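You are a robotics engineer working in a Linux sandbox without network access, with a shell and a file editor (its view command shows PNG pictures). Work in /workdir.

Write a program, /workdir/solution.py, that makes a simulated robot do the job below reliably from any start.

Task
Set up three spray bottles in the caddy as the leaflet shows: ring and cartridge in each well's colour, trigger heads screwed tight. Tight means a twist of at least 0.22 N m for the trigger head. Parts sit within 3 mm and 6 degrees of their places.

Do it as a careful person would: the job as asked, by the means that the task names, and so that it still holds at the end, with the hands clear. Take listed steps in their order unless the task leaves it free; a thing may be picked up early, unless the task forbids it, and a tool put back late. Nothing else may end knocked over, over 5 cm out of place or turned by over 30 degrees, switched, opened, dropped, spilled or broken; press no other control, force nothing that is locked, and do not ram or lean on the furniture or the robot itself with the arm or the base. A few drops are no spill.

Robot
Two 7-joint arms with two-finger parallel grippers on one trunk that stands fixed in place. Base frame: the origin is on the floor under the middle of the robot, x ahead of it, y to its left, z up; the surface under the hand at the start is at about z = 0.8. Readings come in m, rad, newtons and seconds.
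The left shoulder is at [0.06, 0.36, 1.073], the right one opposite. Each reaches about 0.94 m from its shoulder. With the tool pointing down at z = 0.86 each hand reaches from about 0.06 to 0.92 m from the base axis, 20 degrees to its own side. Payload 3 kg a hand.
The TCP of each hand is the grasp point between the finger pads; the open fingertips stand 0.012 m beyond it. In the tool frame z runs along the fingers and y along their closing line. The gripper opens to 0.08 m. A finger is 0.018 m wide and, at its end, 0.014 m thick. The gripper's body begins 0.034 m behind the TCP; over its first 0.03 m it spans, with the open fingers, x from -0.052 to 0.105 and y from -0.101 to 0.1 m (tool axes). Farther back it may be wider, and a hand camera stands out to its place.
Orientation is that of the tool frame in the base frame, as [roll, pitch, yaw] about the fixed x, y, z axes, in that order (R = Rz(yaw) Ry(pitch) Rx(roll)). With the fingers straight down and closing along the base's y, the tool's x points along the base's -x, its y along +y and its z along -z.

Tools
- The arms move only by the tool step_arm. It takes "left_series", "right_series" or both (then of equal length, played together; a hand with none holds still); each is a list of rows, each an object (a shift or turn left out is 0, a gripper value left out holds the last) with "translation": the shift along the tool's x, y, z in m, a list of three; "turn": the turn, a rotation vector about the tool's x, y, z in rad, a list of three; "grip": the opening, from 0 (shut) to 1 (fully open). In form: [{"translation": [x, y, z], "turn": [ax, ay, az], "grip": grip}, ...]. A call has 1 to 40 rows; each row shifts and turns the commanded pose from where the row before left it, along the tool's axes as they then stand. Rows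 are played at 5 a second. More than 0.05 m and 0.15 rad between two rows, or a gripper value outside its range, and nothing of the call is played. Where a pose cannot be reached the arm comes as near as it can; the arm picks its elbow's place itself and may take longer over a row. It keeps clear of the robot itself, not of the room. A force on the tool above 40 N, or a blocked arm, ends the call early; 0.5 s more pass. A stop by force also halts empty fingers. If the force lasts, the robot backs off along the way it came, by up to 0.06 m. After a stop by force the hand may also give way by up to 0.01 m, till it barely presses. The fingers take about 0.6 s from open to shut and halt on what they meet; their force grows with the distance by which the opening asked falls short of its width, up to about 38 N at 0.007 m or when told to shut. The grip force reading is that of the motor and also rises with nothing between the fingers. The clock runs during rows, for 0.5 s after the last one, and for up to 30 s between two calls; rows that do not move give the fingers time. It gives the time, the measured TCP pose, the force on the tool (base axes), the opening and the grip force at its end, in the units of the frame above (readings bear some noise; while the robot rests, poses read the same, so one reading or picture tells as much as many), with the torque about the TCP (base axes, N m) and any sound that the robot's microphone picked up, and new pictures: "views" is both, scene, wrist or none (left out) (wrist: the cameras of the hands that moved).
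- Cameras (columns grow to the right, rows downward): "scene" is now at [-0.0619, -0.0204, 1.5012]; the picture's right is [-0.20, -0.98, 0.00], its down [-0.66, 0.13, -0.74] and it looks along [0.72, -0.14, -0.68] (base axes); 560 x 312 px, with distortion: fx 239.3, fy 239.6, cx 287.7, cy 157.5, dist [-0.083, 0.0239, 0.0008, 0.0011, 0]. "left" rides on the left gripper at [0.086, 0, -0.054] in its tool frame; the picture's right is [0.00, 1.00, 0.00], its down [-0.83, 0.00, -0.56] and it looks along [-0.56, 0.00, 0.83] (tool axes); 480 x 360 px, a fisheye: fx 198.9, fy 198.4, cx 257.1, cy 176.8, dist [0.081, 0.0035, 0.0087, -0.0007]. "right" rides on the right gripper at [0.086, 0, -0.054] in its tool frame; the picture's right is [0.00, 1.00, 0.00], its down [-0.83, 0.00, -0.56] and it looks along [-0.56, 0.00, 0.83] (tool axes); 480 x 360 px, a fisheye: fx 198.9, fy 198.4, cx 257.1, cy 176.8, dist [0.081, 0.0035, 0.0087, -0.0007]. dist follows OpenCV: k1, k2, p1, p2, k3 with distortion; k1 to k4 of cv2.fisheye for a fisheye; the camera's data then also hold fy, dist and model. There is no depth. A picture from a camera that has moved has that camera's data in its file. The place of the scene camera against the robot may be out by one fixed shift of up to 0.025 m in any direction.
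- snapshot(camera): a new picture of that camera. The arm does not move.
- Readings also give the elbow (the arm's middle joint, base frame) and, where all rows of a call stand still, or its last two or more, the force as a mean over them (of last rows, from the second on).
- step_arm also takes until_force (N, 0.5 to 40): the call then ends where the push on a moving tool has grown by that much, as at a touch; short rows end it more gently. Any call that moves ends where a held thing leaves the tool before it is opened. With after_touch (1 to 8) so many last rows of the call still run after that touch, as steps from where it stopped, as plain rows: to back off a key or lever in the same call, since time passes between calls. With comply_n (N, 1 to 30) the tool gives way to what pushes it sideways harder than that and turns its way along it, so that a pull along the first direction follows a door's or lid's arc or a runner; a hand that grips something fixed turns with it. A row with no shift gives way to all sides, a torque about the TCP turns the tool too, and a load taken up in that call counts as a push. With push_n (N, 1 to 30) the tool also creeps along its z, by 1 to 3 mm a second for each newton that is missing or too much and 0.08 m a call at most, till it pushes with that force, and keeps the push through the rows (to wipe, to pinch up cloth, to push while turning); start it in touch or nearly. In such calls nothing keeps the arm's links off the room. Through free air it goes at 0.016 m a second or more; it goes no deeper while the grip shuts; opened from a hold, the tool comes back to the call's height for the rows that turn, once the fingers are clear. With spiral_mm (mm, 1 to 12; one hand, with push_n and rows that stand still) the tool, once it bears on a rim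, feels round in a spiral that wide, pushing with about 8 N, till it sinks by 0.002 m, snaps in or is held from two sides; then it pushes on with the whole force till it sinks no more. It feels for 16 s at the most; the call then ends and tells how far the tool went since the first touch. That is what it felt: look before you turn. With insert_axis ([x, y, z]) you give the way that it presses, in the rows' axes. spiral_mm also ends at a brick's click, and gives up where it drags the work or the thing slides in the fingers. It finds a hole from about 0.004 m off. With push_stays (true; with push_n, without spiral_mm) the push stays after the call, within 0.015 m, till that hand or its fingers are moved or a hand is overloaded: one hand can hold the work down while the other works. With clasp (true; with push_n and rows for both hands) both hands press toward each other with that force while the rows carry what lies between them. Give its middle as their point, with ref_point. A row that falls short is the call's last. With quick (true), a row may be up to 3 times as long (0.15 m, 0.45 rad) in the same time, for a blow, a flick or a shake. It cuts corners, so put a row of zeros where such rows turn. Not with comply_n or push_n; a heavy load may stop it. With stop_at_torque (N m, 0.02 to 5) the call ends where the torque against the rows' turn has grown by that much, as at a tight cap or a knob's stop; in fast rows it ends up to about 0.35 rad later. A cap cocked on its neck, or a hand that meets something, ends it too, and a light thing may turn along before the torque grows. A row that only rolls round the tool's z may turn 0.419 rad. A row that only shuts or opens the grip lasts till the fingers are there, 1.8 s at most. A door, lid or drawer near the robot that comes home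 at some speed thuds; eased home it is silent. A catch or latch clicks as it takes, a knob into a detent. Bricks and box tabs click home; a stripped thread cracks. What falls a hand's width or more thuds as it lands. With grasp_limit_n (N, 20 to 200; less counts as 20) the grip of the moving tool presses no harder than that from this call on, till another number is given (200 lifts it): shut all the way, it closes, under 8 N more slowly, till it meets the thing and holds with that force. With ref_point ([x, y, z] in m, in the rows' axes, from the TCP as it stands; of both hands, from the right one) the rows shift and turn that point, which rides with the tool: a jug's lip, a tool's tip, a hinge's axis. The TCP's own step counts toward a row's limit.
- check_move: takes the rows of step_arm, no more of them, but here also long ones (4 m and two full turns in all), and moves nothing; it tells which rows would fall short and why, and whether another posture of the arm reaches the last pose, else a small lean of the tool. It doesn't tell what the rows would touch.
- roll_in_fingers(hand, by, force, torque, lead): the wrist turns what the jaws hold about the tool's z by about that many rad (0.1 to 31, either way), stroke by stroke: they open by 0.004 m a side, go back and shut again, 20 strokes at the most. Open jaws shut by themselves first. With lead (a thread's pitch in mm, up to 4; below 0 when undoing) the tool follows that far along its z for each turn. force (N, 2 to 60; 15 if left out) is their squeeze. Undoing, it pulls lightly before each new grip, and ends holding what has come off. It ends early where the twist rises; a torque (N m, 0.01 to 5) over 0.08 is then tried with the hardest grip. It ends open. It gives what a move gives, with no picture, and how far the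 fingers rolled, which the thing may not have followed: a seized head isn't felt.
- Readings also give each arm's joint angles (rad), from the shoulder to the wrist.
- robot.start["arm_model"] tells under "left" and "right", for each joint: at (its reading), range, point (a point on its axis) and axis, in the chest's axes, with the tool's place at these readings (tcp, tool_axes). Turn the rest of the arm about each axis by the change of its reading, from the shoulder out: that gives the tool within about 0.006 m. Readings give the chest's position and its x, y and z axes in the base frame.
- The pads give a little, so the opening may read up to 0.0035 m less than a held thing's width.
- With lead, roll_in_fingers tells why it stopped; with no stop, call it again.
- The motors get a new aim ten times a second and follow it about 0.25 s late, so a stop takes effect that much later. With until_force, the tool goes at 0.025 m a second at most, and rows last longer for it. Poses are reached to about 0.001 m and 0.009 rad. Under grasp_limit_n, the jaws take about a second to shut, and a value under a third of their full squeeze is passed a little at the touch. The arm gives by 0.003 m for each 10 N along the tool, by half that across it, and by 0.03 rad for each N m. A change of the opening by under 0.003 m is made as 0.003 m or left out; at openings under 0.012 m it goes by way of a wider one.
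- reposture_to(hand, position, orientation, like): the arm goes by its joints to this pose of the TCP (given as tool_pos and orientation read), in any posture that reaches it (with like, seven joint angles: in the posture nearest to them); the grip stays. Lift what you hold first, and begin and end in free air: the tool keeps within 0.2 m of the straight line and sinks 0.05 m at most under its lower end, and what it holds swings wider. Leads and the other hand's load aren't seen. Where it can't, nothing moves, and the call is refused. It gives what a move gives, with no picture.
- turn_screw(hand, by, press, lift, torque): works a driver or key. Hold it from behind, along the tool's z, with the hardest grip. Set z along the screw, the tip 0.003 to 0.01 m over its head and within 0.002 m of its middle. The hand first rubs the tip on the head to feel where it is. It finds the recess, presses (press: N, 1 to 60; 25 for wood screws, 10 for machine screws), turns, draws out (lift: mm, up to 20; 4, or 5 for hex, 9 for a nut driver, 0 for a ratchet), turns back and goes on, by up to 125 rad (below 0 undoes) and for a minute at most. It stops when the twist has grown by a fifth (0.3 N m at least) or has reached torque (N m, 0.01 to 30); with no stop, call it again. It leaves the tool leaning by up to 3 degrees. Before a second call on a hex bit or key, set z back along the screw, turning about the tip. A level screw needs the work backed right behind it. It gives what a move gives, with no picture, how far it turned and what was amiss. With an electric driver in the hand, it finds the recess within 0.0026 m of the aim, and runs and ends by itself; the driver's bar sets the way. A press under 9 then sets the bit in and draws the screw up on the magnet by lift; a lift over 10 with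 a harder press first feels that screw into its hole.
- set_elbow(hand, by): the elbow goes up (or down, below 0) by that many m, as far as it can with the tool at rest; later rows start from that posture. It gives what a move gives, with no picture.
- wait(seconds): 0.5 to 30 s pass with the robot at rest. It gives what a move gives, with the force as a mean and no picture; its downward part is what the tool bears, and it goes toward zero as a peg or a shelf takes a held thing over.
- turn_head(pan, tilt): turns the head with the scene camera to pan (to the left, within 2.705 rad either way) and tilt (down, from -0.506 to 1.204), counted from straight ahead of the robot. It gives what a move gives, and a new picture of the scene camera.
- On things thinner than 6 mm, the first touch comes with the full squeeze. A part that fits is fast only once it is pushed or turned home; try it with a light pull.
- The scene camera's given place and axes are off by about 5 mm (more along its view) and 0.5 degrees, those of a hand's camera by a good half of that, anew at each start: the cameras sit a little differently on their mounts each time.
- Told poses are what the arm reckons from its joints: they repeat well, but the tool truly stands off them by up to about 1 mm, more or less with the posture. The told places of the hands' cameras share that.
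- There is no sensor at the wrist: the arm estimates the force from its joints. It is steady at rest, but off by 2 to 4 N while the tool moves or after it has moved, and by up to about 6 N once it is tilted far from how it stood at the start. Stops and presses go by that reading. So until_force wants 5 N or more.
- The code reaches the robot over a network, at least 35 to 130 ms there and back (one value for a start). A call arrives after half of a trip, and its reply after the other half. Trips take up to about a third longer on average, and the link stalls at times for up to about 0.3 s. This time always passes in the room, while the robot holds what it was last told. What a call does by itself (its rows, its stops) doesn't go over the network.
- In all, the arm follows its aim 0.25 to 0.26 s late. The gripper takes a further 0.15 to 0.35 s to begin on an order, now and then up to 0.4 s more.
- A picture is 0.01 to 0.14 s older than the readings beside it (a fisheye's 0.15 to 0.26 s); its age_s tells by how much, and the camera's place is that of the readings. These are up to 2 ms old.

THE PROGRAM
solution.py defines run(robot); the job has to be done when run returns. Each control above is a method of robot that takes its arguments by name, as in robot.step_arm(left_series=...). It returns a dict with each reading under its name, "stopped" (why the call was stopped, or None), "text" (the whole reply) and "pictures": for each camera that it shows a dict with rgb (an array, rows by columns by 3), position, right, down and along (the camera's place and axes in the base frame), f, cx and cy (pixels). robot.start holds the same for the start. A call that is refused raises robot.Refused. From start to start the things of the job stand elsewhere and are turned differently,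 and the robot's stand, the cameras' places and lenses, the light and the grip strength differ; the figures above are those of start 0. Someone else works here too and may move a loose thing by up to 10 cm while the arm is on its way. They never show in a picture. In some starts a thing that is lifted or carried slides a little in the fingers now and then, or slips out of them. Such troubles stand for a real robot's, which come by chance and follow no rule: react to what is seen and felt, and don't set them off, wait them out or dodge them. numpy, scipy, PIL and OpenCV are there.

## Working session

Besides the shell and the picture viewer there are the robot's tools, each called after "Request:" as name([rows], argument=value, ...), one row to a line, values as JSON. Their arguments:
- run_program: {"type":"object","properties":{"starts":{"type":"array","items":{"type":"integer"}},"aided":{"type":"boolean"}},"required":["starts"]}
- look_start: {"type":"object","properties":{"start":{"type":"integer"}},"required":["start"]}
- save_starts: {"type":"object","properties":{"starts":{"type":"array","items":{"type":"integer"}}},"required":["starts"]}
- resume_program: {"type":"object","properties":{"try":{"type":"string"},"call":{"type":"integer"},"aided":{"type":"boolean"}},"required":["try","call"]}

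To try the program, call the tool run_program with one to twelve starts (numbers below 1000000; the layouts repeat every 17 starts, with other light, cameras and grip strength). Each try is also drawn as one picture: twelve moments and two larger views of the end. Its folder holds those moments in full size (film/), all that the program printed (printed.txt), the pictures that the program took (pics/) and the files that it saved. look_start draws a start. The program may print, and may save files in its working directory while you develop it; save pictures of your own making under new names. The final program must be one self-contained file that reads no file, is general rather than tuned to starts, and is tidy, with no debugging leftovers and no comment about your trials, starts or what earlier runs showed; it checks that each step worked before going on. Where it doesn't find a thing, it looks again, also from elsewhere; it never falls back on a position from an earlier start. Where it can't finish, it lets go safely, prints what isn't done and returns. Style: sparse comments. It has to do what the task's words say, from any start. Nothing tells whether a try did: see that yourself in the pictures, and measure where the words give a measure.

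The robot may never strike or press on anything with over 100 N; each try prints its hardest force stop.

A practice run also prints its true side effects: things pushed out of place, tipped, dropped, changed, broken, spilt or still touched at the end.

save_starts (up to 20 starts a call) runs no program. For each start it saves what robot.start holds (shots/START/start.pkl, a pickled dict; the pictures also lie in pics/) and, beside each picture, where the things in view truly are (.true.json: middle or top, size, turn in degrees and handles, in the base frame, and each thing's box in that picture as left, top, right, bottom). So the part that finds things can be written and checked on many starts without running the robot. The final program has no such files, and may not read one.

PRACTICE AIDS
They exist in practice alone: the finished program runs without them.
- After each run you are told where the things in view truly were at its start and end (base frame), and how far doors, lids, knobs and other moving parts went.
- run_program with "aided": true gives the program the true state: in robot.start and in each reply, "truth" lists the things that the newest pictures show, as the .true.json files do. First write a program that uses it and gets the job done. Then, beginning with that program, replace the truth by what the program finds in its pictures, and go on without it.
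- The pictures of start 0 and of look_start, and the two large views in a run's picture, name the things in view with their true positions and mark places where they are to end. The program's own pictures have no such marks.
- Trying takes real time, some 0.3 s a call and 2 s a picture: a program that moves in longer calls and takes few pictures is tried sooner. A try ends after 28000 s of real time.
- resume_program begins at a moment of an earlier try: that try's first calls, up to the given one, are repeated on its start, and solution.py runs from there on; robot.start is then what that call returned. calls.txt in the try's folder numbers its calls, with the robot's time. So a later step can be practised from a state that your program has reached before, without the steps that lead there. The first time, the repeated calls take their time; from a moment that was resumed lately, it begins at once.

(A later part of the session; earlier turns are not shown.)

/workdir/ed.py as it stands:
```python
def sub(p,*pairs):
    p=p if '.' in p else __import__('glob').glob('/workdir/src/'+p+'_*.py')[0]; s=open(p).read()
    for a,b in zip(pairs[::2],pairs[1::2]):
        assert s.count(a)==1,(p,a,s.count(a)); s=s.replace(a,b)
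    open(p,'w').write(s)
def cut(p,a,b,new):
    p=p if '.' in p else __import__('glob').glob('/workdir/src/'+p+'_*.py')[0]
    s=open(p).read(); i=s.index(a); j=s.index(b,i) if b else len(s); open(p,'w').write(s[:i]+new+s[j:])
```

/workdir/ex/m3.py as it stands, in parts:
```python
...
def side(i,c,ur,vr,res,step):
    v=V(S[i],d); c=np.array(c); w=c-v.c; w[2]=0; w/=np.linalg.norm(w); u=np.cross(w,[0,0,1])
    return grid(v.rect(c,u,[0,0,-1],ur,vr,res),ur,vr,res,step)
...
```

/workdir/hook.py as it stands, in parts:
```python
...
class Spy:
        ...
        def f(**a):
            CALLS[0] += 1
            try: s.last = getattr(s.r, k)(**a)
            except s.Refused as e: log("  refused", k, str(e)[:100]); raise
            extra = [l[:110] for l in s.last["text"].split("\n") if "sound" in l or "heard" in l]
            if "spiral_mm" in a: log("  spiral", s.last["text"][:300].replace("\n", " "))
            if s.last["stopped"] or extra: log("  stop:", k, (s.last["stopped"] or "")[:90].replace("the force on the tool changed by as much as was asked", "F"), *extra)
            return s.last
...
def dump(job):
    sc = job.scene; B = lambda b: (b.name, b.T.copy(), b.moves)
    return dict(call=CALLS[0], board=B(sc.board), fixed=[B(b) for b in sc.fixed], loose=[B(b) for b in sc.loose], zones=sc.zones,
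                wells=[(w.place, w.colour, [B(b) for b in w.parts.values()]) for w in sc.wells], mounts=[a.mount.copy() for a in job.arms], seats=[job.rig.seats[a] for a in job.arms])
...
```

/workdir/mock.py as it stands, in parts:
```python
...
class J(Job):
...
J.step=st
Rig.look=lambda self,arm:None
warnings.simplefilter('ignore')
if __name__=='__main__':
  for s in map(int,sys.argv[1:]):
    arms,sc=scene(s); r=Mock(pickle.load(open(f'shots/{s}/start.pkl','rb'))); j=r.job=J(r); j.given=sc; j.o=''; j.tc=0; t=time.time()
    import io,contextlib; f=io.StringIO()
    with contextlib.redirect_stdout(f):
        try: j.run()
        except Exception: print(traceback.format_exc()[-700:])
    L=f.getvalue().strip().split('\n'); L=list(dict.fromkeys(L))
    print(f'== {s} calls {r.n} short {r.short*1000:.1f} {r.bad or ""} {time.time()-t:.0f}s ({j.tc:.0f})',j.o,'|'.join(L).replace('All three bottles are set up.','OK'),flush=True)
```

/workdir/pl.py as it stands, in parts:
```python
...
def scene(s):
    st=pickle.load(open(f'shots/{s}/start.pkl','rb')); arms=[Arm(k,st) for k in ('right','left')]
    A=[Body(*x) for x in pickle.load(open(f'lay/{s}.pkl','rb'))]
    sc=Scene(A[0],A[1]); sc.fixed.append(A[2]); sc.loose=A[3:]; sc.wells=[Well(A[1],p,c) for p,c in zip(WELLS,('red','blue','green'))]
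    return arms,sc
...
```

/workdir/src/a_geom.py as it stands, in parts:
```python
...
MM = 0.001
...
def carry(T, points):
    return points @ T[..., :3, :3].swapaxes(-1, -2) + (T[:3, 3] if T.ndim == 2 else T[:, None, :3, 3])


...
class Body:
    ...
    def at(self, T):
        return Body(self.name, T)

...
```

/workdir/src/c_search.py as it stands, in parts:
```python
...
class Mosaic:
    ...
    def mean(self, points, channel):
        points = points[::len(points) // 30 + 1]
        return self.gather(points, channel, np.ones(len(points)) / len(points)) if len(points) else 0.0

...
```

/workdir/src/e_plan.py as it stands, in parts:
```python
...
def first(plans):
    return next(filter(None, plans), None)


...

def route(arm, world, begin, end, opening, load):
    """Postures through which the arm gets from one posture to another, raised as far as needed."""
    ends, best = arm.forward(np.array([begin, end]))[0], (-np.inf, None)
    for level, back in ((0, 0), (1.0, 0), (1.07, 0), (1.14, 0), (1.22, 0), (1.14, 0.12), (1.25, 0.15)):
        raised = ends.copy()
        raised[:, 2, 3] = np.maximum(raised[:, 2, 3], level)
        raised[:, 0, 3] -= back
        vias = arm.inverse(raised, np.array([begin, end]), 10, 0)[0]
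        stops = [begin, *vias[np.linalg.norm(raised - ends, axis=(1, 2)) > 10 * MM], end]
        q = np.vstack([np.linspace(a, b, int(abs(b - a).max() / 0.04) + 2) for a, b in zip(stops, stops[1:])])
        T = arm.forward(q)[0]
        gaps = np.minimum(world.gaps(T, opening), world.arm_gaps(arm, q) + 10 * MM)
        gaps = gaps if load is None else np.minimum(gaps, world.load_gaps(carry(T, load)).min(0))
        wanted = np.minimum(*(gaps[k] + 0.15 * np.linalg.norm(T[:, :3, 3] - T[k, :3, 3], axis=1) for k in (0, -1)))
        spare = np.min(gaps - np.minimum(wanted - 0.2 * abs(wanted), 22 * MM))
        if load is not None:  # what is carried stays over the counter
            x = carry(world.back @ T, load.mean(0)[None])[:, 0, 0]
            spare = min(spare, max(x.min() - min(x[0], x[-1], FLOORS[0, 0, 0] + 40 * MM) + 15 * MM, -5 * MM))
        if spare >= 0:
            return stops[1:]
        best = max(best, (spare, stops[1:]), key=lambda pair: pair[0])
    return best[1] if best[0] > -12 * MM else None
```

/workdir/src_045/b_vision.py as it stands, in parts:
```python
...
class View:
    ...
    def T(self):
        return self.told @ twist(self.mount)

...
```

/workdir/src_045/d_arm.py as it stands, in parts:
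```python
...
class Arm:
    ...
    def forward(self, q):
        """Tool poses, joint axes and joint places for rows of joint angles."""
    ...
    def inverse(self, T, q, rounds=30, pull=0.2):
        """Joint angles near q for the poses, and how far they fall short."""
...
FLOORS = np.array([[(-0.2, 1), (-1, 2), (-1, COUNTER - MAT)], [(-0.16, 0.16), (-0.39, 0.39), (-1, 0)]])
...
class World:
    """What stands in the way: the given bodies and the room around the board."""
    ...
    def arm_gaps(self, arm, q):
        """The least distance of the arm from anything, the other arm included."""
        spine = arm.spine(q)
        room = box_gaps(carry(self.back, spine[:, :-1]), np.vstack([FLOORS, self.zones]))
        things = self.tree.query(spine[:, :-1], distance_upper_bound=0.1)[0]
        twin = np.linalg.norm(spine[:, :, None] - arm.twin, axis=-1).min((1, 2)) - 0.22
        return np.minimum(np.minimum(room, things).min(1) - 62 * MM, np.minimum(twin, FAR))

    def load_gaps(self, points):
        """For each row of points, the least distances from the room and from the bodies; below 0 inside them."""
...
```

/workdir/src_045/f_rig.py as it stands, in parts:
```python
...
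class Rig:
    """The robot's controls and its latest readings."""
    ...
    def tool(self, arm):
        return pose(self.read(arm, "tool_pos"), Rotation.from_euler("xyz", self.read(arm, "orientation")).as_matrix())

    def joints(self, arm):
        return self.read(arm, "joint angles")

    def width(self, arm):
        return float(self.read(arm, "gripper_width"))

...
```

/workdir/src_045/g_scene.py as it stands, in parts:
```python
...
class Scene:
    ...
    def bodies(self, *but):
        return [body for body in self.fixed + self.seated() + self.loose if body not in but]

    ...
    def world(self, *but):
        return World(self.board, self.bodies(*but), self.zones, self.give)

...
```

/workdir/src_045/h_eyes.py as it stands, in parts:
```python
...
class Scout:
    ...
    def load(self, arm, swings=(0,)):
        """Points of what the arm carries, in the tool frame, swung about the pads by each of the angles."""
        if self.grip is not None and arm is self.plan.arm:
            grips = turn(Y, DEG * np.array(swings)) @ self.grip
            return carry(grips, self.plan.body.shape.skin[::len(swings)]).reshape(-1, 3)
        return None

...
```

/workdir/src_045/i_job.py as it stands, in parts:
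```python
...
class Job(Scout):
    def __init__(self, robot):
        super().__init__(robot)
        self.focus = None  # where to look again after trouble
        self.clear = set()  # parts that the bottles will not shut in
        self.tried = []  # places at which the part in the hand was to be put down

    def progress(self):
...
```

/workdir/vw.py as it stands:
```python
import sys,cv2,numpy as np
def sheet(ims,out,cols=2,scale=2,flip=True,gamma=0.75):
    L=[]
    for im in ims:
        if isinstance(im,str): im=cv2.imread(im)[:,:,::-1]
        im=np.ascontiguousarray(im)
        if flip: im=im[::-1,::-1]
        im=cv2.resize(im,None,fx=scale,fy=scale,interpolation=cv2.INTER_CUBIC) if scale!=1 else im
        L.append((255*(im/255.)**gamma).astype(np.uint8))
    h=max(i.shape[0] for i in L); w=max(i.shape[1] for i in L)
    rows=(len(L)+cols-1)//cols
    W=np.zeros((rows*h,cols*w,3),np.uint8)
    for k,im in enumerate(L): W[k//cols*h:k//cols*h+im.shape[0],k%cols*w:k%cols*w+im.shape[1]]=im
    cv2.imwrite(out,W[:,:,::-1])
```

View /workdir/v/a.png

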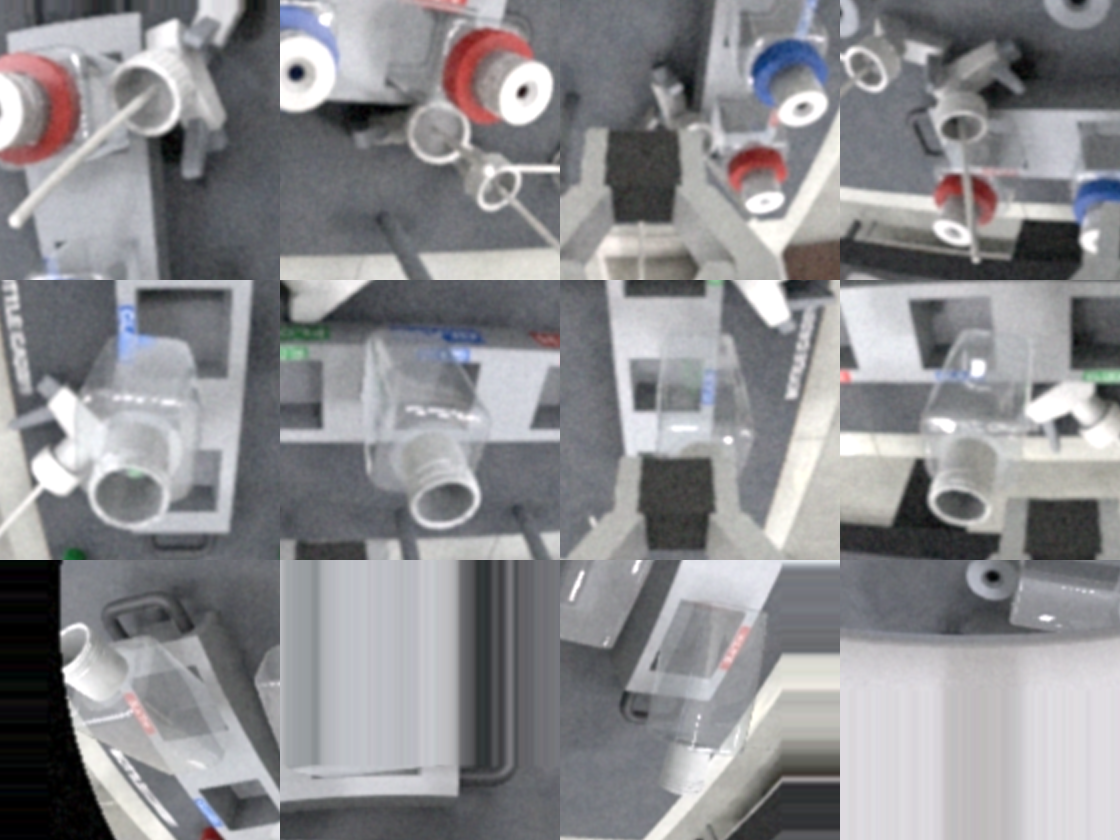

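```bash
cd /workdir && python - <<'E'
from ed import *
sub('mock.py','Rig.look=lambda self,arm:None','''Rig.look=lambda self,arm:None
_en=J.enter
def en(self,*a):
    global support; old=support; import dev; dev.support=lambda *a,**k:1
    try: return _en(self,*a)
    finally: dev.support=old
J.enter=en; Rig.look=lambda self,arm:type('V',(),dict(tool=self.tool(arm)))
ROUTES=[]
_go=J.go
def go(self,arm,T,q):
    if self.load(arm) is not None: ROUTES.append((self.plan.body.kind,self.plan.goal.kind,arm,self.scene.world(),self.rig.joints(arm),q,self.rig.width(arm),self.load(arm,(0,-20,20,-45,45) if self.rig.width(arm)<.006 else (0,-2,2)),self.load(arm)))
    _go(self,arm,T,q)
J.go=go''',"""    L=f.getvalue()""","""    pickle.dump([(*r[:3],(r[3].bodies[0].T,[(b.name,b.T.copy()) for b in r[3].bodies[1:]]),*r[4:]) for r in ROUTES],open(f'lay/routes{s}.pkl','wb')); ROUTES.clear()
    L=f.getvalue()""")
sub('mock.py','self.scene.world(),self.rig.joints(arm),q','__import__("copy").copy(self.scene.world()),self.rig.joints(arm),q',"    _go(self,arm,T,q)\n","    if self.load(arm) is not None: w=ROUTES[-1][3]; w.bodies=[b.at(b.T.copy()) for b in w.bodies]\n    _go(self,arm,T,q)\n")
E
head -3 dims.py; export OMP_NUM_THREADS=1; (timeout 560 python mock.py 0 1 2 3 4 5 6 7 > o1.txt 2>&1 &) ; timeout 560 python mock.py 8 9 10 11 12 13 14 15 16 | cut -c1-330; sleep 10; cut -c1-330 o1.txt
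```

```text
from dev import *
import dev
def score(shape,items):
== 8 calls 299 short 0.0  60s (54)  hH(74,155)>m(121,-225)rR4 c9g2.5; hH(54,-263)>pPr c4g3.8; hH(-142,157)>m(44,-131)rR12 c9; hH(70,-204)>pPr c3g3.8; hH(-106,75)>m(184,-288)rR4 c9; hH(108,-274)>pPr c4g3.8; OK
== 9 calls 288 short 0.1  45s (36)  hH(-148,-11)>pPr c6g4.8; hH(123,-190)>m(71,-266)rR4 c9; hH(-4,-279)>pPr c4g3.9; hH(50,-410)>m(-64,-211)r c10; hH(11,-225)>pPr c4g3.9; OK
== 10 calls 294 short 0.0  33s (27)  hH(100,-215)>pPr c7; hH(106,237)>m(-124,345)l c9g4.1; hH(-58,306)>pPr c4g4.4; hH(-142,111)>m(-164,308)lR59 c10; hH(-88,294)>pPr c4g4.4; OK
== 11 calls 339 short 0.0  38s (31)  hH(50,-6)>m(27,-223)rR4 c23; rR(168,-142)>m(-110,-289)rR7 c38g1.7; gC(186,-56)>m(-92,210)rR20 c35g3.6; hH(0,-295)>pPr c17g4.1; hH(102,-116)>wr c14; hH(94,300)>pPr c20; hH(102,-116)>wr c16; hH(-151,-138)>m(-165,-231)r c25; hH(-89,-245)>pPr c17g4.1; hH(102,-116)>wr c16; OK
== 12 calls 301 short 0.0  46s (39)  hH(-150,101)>m(-46,-175)r c8g2.5; hH(20,-213)>pPr c4g4.1; hH(149,48)>m(83,-307)rR4 c11g2.5; hH(7,-294)>pPr c4g4.1; hH(-141,-141)>m(-86,-194)rR4 c8g2.6; hH(-19,-233)>pPr c4g4.1; OK
== 13 calls 310 short 0.2  38s (32)  hH(99,70)>m(-4,-194)rR59 c15g3.3; hH(61,-233)>pPr c3g4.1; hH(84,207)>m(-104,-231)r c11g4.2; hH(-28,-245)>pPr c4g4.1; hH(79,-113)>m(-70,-253)r c14g2.5; hH(5,-240)>pPr c4g4.1; OK
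== 14 calls 296 short 0.1  46s (35)  bB(-117,448)>m(-109,210)lR27 c6g4.1; hH(42,259)>pPr c4; hH(153,-95)>pPr c14g2.5; hH(39,65)>m(-45,-211)rR4 c13g4.6; hH(30,-225)>pPr c4g3.9; OK
== 15 calls 290 short 0.0  40s (30)  hH(146,-23)>m(-135,-211)rR4 c17g2.5; hH(-109,-283)>pPr c4g3.9; hH(65,-154)>pPr c5; hH(148,-122)>m(27,-150)rR12 c10; hH(26,-227)>pPr c4g3.8; OK
== 16 calls 284 short 0.0  59s (52)  hH(0,-240)>m(181,-245)rR4 c7; hH(114,-283)>pPr c3g3.9; hH(-27,256)>m(99,-189)r c9g4.3; hH(49,-248)>pPr c4g4.0; hH(62,-84)>m(189,-246)rR59 c10; hH(113,-259)>pPr c4g3.9; OK
== 0 calls 323 short 0.0  35s (28)  hH(100,-56)>m(10,-286)rR59 c28g4.1; hH(-65,-299)>pPr c17g4.0; hH(102,-116)>wr c14; hH(-138,-140)>m(-145,-194)rR4 c21; hH(-79,-233)>pPr c17g4.0; hH(102,-116)>wr c16; hH(152,223)>m(-91,370)l c28; hH(-92,293)>pPr c18g3.9; hH(102,-116)>wr c19; OK
== 1 calls 305 short 0.0  42s (31)  hH(92,-32)>m(-71,-170)rR4 c19g2.5; bB(-10,413)>wl c13g2.4; hH(-71,-247)>pPr c4g4.1; hH(-152,-109)>m(-144,-195)r c8; hH(-77,-233)>pPr c4g4.1; hH(36,262)>m(-144,-195)r c8; hH(-77,-233)>pPr c4g4.1; OK
== 2 calls 285 short 0.0  36s (24)  hH(152,-34)>m(-153,-127)rR4 c16g3.3; hH(-104,-186)>pPr c4g4.1; hH(-67,-395)>pPr c8; hH(116,-163)>m(-113,-167)rR12 c9; hH(-63,-226)>pPr c4g4.1; OK
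== 3 calls 308 short 0.1  53s (42)  bR(170,-14)>m(-109,-230)rR44 c9g3.5; hH(-162,105)>m(-153,-207)rR4 c10; hH(-103,-266)>pPr c4g4.0; hH(144,-191)>m(65,-308)r c13; hH(-10,-294)>pPr c4g4.0; hH(100,235)>m(-64,-211)r c13; hH(11,-225)>pPr c4g4.0; OK
== 4 calls 336 short 0.0  70s (56)  hH(156,4)>m(-113,-146)rR12 c40g0.5; bB(154,189)>m(-110,229)lR27 c3g3.8; hH(-64,-206)>pPr c17g4.0; hH(102,-116)>wr c14; hH(-4,371)>m(7,376)lR4 c23g4.8; hH(-19,304)>pPr c18g3.7; hH(102,-116)>wr c16; hH(-114,-14)>m(-14,-325)rR12 c26g4.5; hH(-81,-286)>pPr c17g4.0; hH(102,-116)>wr c16; OK
== 5 calls 301 short 0.0  46s (39)  rR(103,-59)>m(69,-190)rR7 c9; hH(-107,106)>pPr c8g4.5; hH(-136,-154)>m(-114,-166)rR4 c8; hH(-65,-225)>pPr c4g3.9; hH(76,28)>m(26,-150)rR4 c13g2.5; hH(26,-227)>pPr c4g3.9; OK
== 6 calls 301 short 0.0  49s (42)  hH(161,-83)>m(-25,-174)r c11g2.5; hH(41,-213)>pPr c4g3.9; hH(-150,-64)>m(184,-288)r c12g2.5; hH(109,-274)>pPr c4g3.9; hH(38,76)>m(4,-348)rR59 c14g3.0; hH(-70,-334)>pPr c4g3.9; OK
== 7 calls 294 short 0.0  85s (69)  hH(160,-132)>pPr c9g3.8; hH(-147,42)>m(5,-288)rR12 c11; hH(-70,-274)>pPr c4g4.2; hH(82,-33)>m(-126,-370)rR4 c57g-1.0; hH(-126,-293)>pPr c7g4.2; OK
```

```bash
cd /workdir && cat > t49.py <<'E'
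from dev import *
import collections
R=[r for s in range(17) for r in pickle.load(open(f'lay/routes{s}.pkl','rb'))]
S=collections.defaultdict(list); t0=time.time()
for kind,goal,arm,(bT,bs),a,b,w,load,l0 in R:
    world=World(Body('board',bT),[Body(*x) for x in bs]); st=route(arm,world,a,b,w,load)
    if not st: print('none',kind,goal); continue
    st=[a]+st; q=np.vstack([np.linspace(u,v,int(abs(v-u).max()/.04)+2) for u,v in zip(st,st[1:])]); P=carry(world.back@arm.forward(q)[0],l0)
    low=P[...,2].min(1); x=P[...,0].mean(1); S[kind,goal].append((low.max()*1000,low.mean()*1000,max(low[0],low[-1])*1000,(x<-.16).mean()*100,len(st)-1,sum(abs(v-u).max() for u,v in zip(st,st[1:]))))
for k,v in sorted(S.items()):
    v=np.array(v); print(k,len(v),'max',np.percentile(v[:,0],(25,50,75,90,100)).round(),'mean %.0f ends %.0f edge%% %.0f stops %.1f len %.1f'%tuple(v[:,1:].mean(0)))
print(time.time()-t0)
E
python t49.py
```

```text
('bottle', 'mat') 2 max [187. 225. 262. 284. 299.] mean 168 ends 65 edge% 0 stops 3.0 len 3.8
('bottle', 'well') 51 max [ 71.  81. 188. 242. 336.] mean 114 ends 75 edge% 0 stops 1.9 len 1.3
('cartridge', 'mat') 1 max [170. 170. 170. 170. 170.] mean 158 ends 76 edge% 0 stops 3.0 len 4.0
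('cartridge', 'well') 51 max [148. 148. 152. 211. 277.] mean 146 ends 148 edge% 0 stops 2.0 len 1.5
('head', 'mat') 42 max [170. 228. 293. 310. 442.] mean 189 ends 99 edge% 5 stops 2.8 len 2.3
('head', 'post') 51 max [169. 239. 239. 239. 309.] mean 154 ends 142 edge% 0 stops 2.5 len 2.9
('head', 'well') 51 max [151. 151. 151. 151. 179.] mean 143 ends 151 edge% 0 stops 1.0 len 1.7
('ring', 'mat') 3 max [183. 191. 250. 286. 310.] mean 179 ends 70 edge% 0 stops 3.0 len 2.1
('ring', 'well') 51 max [174. 175. 178. 182. 194.] mean 159 ends 148 edge% 3 stops 3.0 len 1.3
20.567832708358765
```

```bash
cd /workdir && cat > e50.py <<'E'
from ed import *
cut('e','def route(',None,'''def route(arm, world, begin, end, opening, load):
    """Postures through which the arm gets from one posture to another, raised no farther than needed."""
    def ways():
        low = [(level, 0, count) for level in (0, 0.96, 0.99, 1.02, 1.05, 1.08, 1.11) for count in (2, 4)]
        for level, back, count in low[::1 if load is not None else 4] + [(1.14, 0, 2), (1.22, 0, 2), (1.14, 0.12, 2),
                                                                         (1.25, 0.15, 2)]:
            q = np.linspace(begin, end, count)
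            T = arm.forward(q)[0]
            raised = T.copy()
            raised[:, :3, 3] = np.linspace(*np.maximum(T[[0, -1], :3, 3], (-1, -1, level)), count) - back * X
            vias = arm.inverse(raised, q, 10, 0)[0]
            yield [begin, *vias[np.linalg.norm(raised - T, axis=(1, 2)) > 10 * MM], end]

    best = (-np.inf, None)
    for stops in ways():
        q = np.vstack([np.linspace(a, b, int(abs(b - a).max() / 0.04) + 2) for a, b in zip(stops, stops[1:])])
        T = arm.forward(q)[0]
        gaps = np.minimum(world.gaps(T, opening), world.arm_gaps(arm, q) + 10 * MM)
        gaps = gaps if load is None else np.minimum(gaps, world.load_gaps(carry(T, load)).min(0))
        wanted = np.minimum(*(gaps[k] + 0.15 * np.linalg.norm(T[:, :3, 3] - T[k, :3, 3], axis=1) for k in (0, -1)))
        spare = np.min(gaps - np.minimum(wanted - 0.2 * abs(wanted), 22 * MM))
        if load is not None:  # what is carried stays over the counter
            x = carry(world.back @ T, load.mean(0)[None])[:, 0, 0]
            spare = min(spare, max(x.min() - min(x[0], x[-1], FLOORS[0, 0, 0] + 40 * MM) + 15 * MM, -5 * MM))
        if spare >= 0:
            return stops[1:]
        best = max(best, (spare, stops[1:]), key=lambda pair: pair[0])
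    return best[1] if best[0] > -12 * MM else None
''')
E
cp src/e_plan.py /tmp/e_plan_old.py; python e50.py && python t49.py
```

```text
('bottle', 'mat') 2 max [130. 140. 150. 156. 160.] mean 116 ends 65 edge% 0 stops 3.5 len 3.9
('bottle', 'well') 51 max [ 70.  78. 160. 177. 336.] mean 105 ends 75 edge% 0 stops 1.9 len 1.2
('cartridge', 'mat') 1 max [160. 160. 160. 160. 160.] mean 149 ends 76 edge% 0 stops 3.0 len 3.9
('cartridge', 'well') 51 max [148. 149. 161. 163. 277.] mean 140 ends 148 edge% 0 stops 2.5 len 1.5
('head', 'mat') 42 max [154. 190. 241. 308. 404.] mean 171 ends 99 edge% 4 stops 2.7 len 2.2
('head', 'post') 51 max [142. 170. 174. 182. 249.] mean 129 ends 142 edge% 1 stops 3.4 len 2.7
('head', 'well') 51 max [151. 151. 151. 151. 179.] mean 143 ends 151 edge% 0 stops 1.0 len 1.7
('ring', 'mat') 3 max [140. 145. 228. 277. 310.] mean 158 ends 70 edge% 0 stops 3.0 len 2.0
('ring', 'well') 51 max [148. 149. 152. 164. 167.] mean 137 ends 148 edge% 3 stops 2.3 len 1.2
40.761982440948486
```

```bash
cd /workdir && cat >> t49.py <<'E'
for kind,goal,arm,(bT,bs),a,b,w,load,l0 in R:
    world=World(Body('board',bT),[Body(*x) for x in bs]); st=[a]+route(arm,world,a,b,w,load)
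    q=np.vstack([np.linspace(u,v,int(abs(v-u).max()/.04)+2) for u,v in zip(st,st[1:])]); P=carry(world.back@arm.forward(q)[0],l0)
    if P[...,2].min(1).max()>(.185 if kind!='head' else .27):
        T=world.back@arm.forward(np.array(st))[0]; print(kind,goal,arm.side[0],f'{P[...,2].min(1).max()*1000:.0f} w{w*1000:.0f}','z',(T[:,2,3]*1000).round(),'xy',(T[[0,-1],:2,3]*1000).round().ravel(),'dq',(b-a).round(1))
E
python t49.py | tail -n +10 | sed 's/  */ /g'
```

```text
41.62202548980713
bottle well l 255 w48 z [152. 328. 328. 151.] xy [-12. 349. -35. 0.] dq [ 0.4 0.6 0.1 -1. -0.1 0.4 -2.2]
bottle well r 212 w48 z [155. 228. 298. 155.] xy [ 62. 162. -35. -100.] dq [-0.3 -0.5 -0. 0.8 -0. -0. 1.2]
bottle well r 249 w48 z [156. 328. 328. 155.] xy [141. 212. -35. -0.] dq [-0.2 -0.7 -0. 1.2 -0.2 -0. 2.2]
head mat l 383 w2 z [ 98. 408. 408. 103.] xy [ -0. 359. -28. 315.] dq [-0.1 -0.1 0. 0.2 1.4 -0.3 2.4]
ring mat r 310 w6 z [ 89. 328. 328. 64.] xy [ 84. -59. 54. -181.] dq [-0.1 -0. -0.1 0.1 0.1 -0. 0.3]
head mat r 404 w2 z [108. 438. 438. 115.] xy [ 118. 61. 23. -179.] dq [-0.2 -0.4 -0.1 0.7 -0.2 -0.2 -0.9]
head mat r 341 w34 z [ 94. 328. 328. 102.] xy [-137. -72. 92. -254.] dq [-0.4 0.7 -0. -1.2 -0.3 0.9 -2.3]
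bottle well r 336 w48 z [152. 364. 408. 152.] xy [143. 68. -35. 0.] dq [-0.1 -0.5 -0. 0.8 0. -0.3 0.2]
head mat r 280 w10 z [ 89. 298. 298. 96.] xy [-172. 123. -152. -294.] dq [-0.8 0.1 -0.4 -0.2 2.1 0.3 1.8]
head mat r 309 w2 z [161. 328. 328. 105.] xy [ 60. 190. 64. -246.] dq [-0.6 -0.4 -0.1 0.7 0.2 -0.3 0.4]
head mat r 310 w2 z [ 99. 328. 328. 105.] xy [-120. 82. 113. -260.] dq [-0.4 0.5 -0.3 -0.8 0.5 0.5 0.1]
head mat r 301 w2 z [156. 328. 328. 104.] xy [ 124. -206. 4. -267.] dq [-0.1 0.1 0. -0.1 -0.3 0.7 -2.4]
bottle well l 266 w48 z [153. 329. 328. 152.] xy [-40. 375. -35. -0.] dq [ 0.5 0.7 0.1 -1.2 -0.1 0.5 -2.4]
cartridge well r 277 w26 z [124. 328. 328. 202.] xy [ 68. -114. -35. -1.] dq [ 0.2 -0.3 0. 0.3 0. 0. 2.3]
head mat r 300 w2 z [156. 328. 328. 106.] xy [ 57. -30. -1. -272.] dq [-0.3 0.1 0. -0.1 -0.4 0.3 -3. ]
cartridge well r 195 w26 z [ 84. 208. 208. 208. 208. 196.] xy [-140. 210. -35. -100.] dq [-0.7 0.2 -0.1 -0.2 1.4 0.9 0.2]
```

```bash
cd /workdir && cat > e51.py <<'E'
from ed import *
sub('e','''    best = (-np.inf, None)
    for stops in ways():''','''    tried = []
    for stops in ways():''','''        best = max(best, (spare, stops[1:]), key=lambda pair: pair[0])
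    return best[1] if best[0] > -12 * MM else None
''','''        tried.append((spare, stops[1:]))
    enough = max(max(spare for spare, _ in tried) - 1.5 * MM, -12 * MM)
    return first(stops for spare, stops in tried if spare > enough)
''','''        low = [(level, 0, count) for level in (0, 0.96, 0.99, 1.02, 1.05, 1.08, 1.11) for count in (2, 4)]
        for level, back, count in low[::1 if load is not None else 4] + [(1.14, 0, 2), (1.22, 0, 2), (1.14, 0.12, 2),
                                                                         (1.25, 0.15, 2)]:
''','''        low = [(level, 0, count) for level in (0, 0.96, 1, 1.035, 1.07, 1.105, 1.14) for count in (2, 4)]
        for level, back, count in low[::4 if load is None else 1] + [(1.22, 0, 2), (1.14, 0.12, 2), (1.25, 0.15, 2)]:
''')
E
python e51.py; python t49.py | sed 's/  */ /g'
```

```text
('bottle', 'mat') 2 max [127. 135. 142. 147. 150.] mean 111 ends 65 edge% 0 stops 3.5 len 3.9
('bottle', 'well') 51 max [ 70. 78. 150. 176. 266.] mean 103 ends 75 edge% 0 stops 1.9 len 1.2
('cartridge', 'mat') 1 max [170. 170. 170. 170. 170.] mean 158 ends 76 edge% 0 stops 3.0 len 4.0
('cartridge', 'well') 51 max [148. 148. 150. 156. 277.] mean 140 ends 148 edge% 0 stops 2.3 len 1.5
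('head', 'mat') 42 max [140. 174. 220. 303. 383.] mean 161 ends 99 edge% 4 stops 2.9 len 2.1
('head', 'post') 51 max [142. 170. 174. 185. 239.] mean 130 ends 142 edge% 1 stops 3.4 len 2.7
('head', 'well') 51 max [151. 151. 151. 151. 179.] mean 143 ends 151 edge% 0 stops 1.0 len 1.7
('ring', 'mat') 3 max [140. 145. 228. 277. 310.] mean 158 ends 70 edge% 0 stops 3.0 len 2.0
('ring', 'well') 51 max [148. 149. 152. 174. 178.] mean 138 ends 148 edge% 3 stops 2.3 len 1.2
39.06739687919617
bottle well l 255 w48 z [152. 328. 328. 151.] xy [-12. 349. -35. 0.] dq [ 0.4 0.6 0.1 -1. -0.1 0.4 -2.2]
bottle well r 207 w48 z [155. 232. 293. 155.] xy [ 62. 162. -35. -100.] dq [-0.3 -0.5 -0. 0.8 -0. -0. 1.2]
bottle well r 249 w48 z [156. 328. 328. 155.] xy [141. 212. -35. -0.] dq [-0.2 -0.7 -0. 1.2 -0.2 -0. 2.2]
head mat l 383 w2 z [ 98. 408. 408. 103.] xy [ -0. 359. -28. 315.] dq [-0.1 -0.1 0. 0.2 1.4 -0.3 2.4]
ring mat r 310 w6 z [ 89. 328. 328. 64.] xy [ 84. -59. 54. -181.] dq [-0.1 -0. -0.1 0.1 0.1 -0. 0.3]
head mat r 341 w34 z [ 94. 328. 328. 102.] xy [-137. -72. 92. -254.] dq [-0.4 0.7 -0. -1.2 -0.3 0.9 -2.3]
bottle well r 262 w48 z [152. 328. 328. 152.] xy [143. 68. -35. 0.] dq [-0.1 -0.5 -0. 0.8 0. -0.3 0.2]
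head mat r 275 w10 z [ 89. 293. 293. 96.] xy [-172. 123. -152. -294.] dq [-0.8 0.1 -0.4 -0.2 2.1 0.3 1.8]
head mat r 309 w2 z [161. 328. 328. 105.] xy [ 60. 190. 64. -246.] dq [-0.6 -0.4 -0.1 0.7 0.2 -0.3 0.4]
head mat r 310 w2 z [ 99. 328. 328. 105.] xy [-120. 82. 113. -260.] dq [-0.4 0.5 -0.3 -0.8 0.5 0.5 0.1]
bottle well l 266 w48 z [153. 329. 328. 152.] xy [-40. 375. -35. -0.] dq [ 0.5 0.7 0.1 -1.2 -0.1 0.5 -2.4]
cartridge well r 277 w26 z [124. 328. 328. 202.] xy [ 68. -114. -35. -1.] dq [ 0.2 -0.3 0. 0.3 0. 0. 2.3]
cartridge well r 210 w26 z [ 84. 223. 223. 223. 223. 196.] xy [-140. 210. -35. -100.] dq [-0.7 0.2 -0.1 -0.2 1.4 0.9 0.2]
head mat r 304 w34 z [133. 328. 328. 102.] xy [ 58. -81. 29. -255.] dq [-0.2 -0.1 -0.2 0.3 0.8 -0.3 2.2]
head mat r 290 w2 z [116. 328. 328. 116.] xy [ 110. -67. -130. -228.] dq [-0.1 -0.4 -0.1 0.6 -0.1 0.3 1.9]
```

```bash
cd /workdir && python - <<'E'
from ed import *
sub('e','np.linalg.norm(T[:, :3, 3] - T[k, :3, 3], axis=1) for k in (0, -1)','np.linalg.norm(T[:, :2, 3] - T[k, :2, 3], axis=1) for k in (0, -1)')
E
python t49.py | sed 's/  */ /g' | cut -c1-100
```

```text
('bottle', 'mat') 2 max [127. 135. 142. 147. 150.] mean 111 ends 65 edge% 0 stops 3.5 len 3.9
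('bottle', 'well') 51 max [ 70. 78. 149. 160. 266.] mean 101 ends 75 edge% 0 stops 1.9 len 1.2
('cartridge', 'mat') 1 max [170. 170. 170. 170. 170.] mean 158 ends 76 edge% 0 stops 3.0 len 4.0
('cartridge', 'well') 51 max [148. 148. 150. 153. 210.] mean 137 ends 148 edge% 0 stops 2.2 len 1.4
('head', 'mat') 42 max [140. 172. 201. 239. 300.] mean 151 ends 99 edge% 2 stops 2.9 len 2.0
('head', 'post') 51 max [142. 170. 174. 180. 239.] mean 128 ends 142 edge% 1 stops 3.3 len 2.7
('head', 'well') 51 max [151. 151. 151. 151. 179.] mean 143 ends 151 edge% 0 stops 1.0 len 1.7
('ring', 'mat') 3 max [140. 145. 157. 165. 170.] mean 131 ends 70 edge% 0 stops 3.0 len 1.7
('ring', 'well') 51 max [148. 149. 152. 174. 178.] mean 138 ends 148 edge% 3 stops 2.3 len 1.2
34.260737657547
bottle well l 255 w48 z [152. 328. 328. 151.] xy [-12. 349. -35. 0.] dq [ 0.4 0.6 0.1 -1. -0.1 0.4 -
bottle well r 249 w48 z [156. 328. 328. 155.] xy [141. 212. -35. -0.] dq [-0.2 -0.7 -0. 1.2 -0.2 -0.
head mat r 275 w10 z [ 89. 293. 293. 96.] xy [-172. 123. -152. -294.] dq [-0.8 0.1 -0.4 -0.2 2.1 0.3
bottle well l 266 w48 z [153. 329. 328. 152.] xy [-40. 375. -35. -0.] dq [ 0.5 0.7 0.1 -1.2 -0.1 0.5
head mat r 300 w2 z [156. 328. 328. 106.] xy [ 57. -30. -1. -272.] dq [-0.3 0.1 0. -0.1 -0.4 0.3 -3.
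cartridge well r 210 w26 z [ 84. 223. 223. 223. 223. 196.] xy [-140. 210. -35. -100.] dq [-0.7 0.2 -
```

```bash
cd /workdir; ls; wc -l src/*.py; cat build.sh; cat ed.py
```

```text
__pycache__
ba.log
ba.pkl
ba.py
ba2.pkl
both.sh
build.sh
dev.py
dims.py
e1.py
e46.py
e47.py
e48.py
e49.py
e50.py
e51.py
ed.py
ex
fin.py
final_033.py
final_045.py
hook.py
lay
m1.log
m14.txt
m2.log
m4.txt
mk.py
mk2.py
mock.py
mont.py
o1.txt
pics
pl.py
probe13.pkl
probe6.pkl
probe8.pkl
resume.txt
route1.pkl
route7.pkl
rp.py
runs
sh.py
shots
solution.py
src
src_022
src_023
src_028
src_029
src_032
src_042
src_044
src_045
start0
t1.py
t10.py
t11.py
t12.py
t13.py
t14.py
t15.py
t16.py
t17.py
t18.py
t19.py
t2.py
t20.py
t21.py
t22.py
t23.py
t24.pkl
t24.py
t25.py
t26.py
t27.py
t28.py
t29.py
t3.py
t30.py
t31.py
t32.py
t33.py
t34.py
t35.py
t36.py
t37.py
t38.py
t39.py
t4.py
t40.py
t41.py
t42.py
t43.py
t44.py
t45.py
t46.py
t47.py
t48.py
t49.py
t5.py
t6.py
t7.py
t8.py
t9.py
tl.py
tr.py
unused.py
v
vw.py
   286 src/a_geom.py
   196 src/b_vision.py
   272 src/c_search.py
   177 src/d_arm.py
   425 src/e_plan.py
    97 src/f_rig.py
   106 src/g_scene.py
   225 src/h_eyes.py
   462 src/i_job.py
  2246 total
cd /workdir; cat src/*.py > solution.py; [ "$1" = final ] || cat hook.py >> solution.py; python -m py_compile solution.py
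def sub(p,*pairs):
    p=p if '.' in p else __import__('glob').glob('/workdir/src/'+p+'_*.py')[0]; s=open(p).read()
    for a,b in zip(pairs[::2],pairs[1::2]):
        assert s.count(a)==1,(p,a,s.count(a)); s=s.replace(a,b)
    open(p,'w').write(s)
def cut(p,a,b,new):
    p=p if '.' in p else __import__('glob').glob('/workdir/src/'+p+'_*.py')[0]
    s=open(p).read(); i=s.index(a); j=s.index(b,i) if b else len(s); open(p,'w').write(s[:i]+new+s[j:])
```

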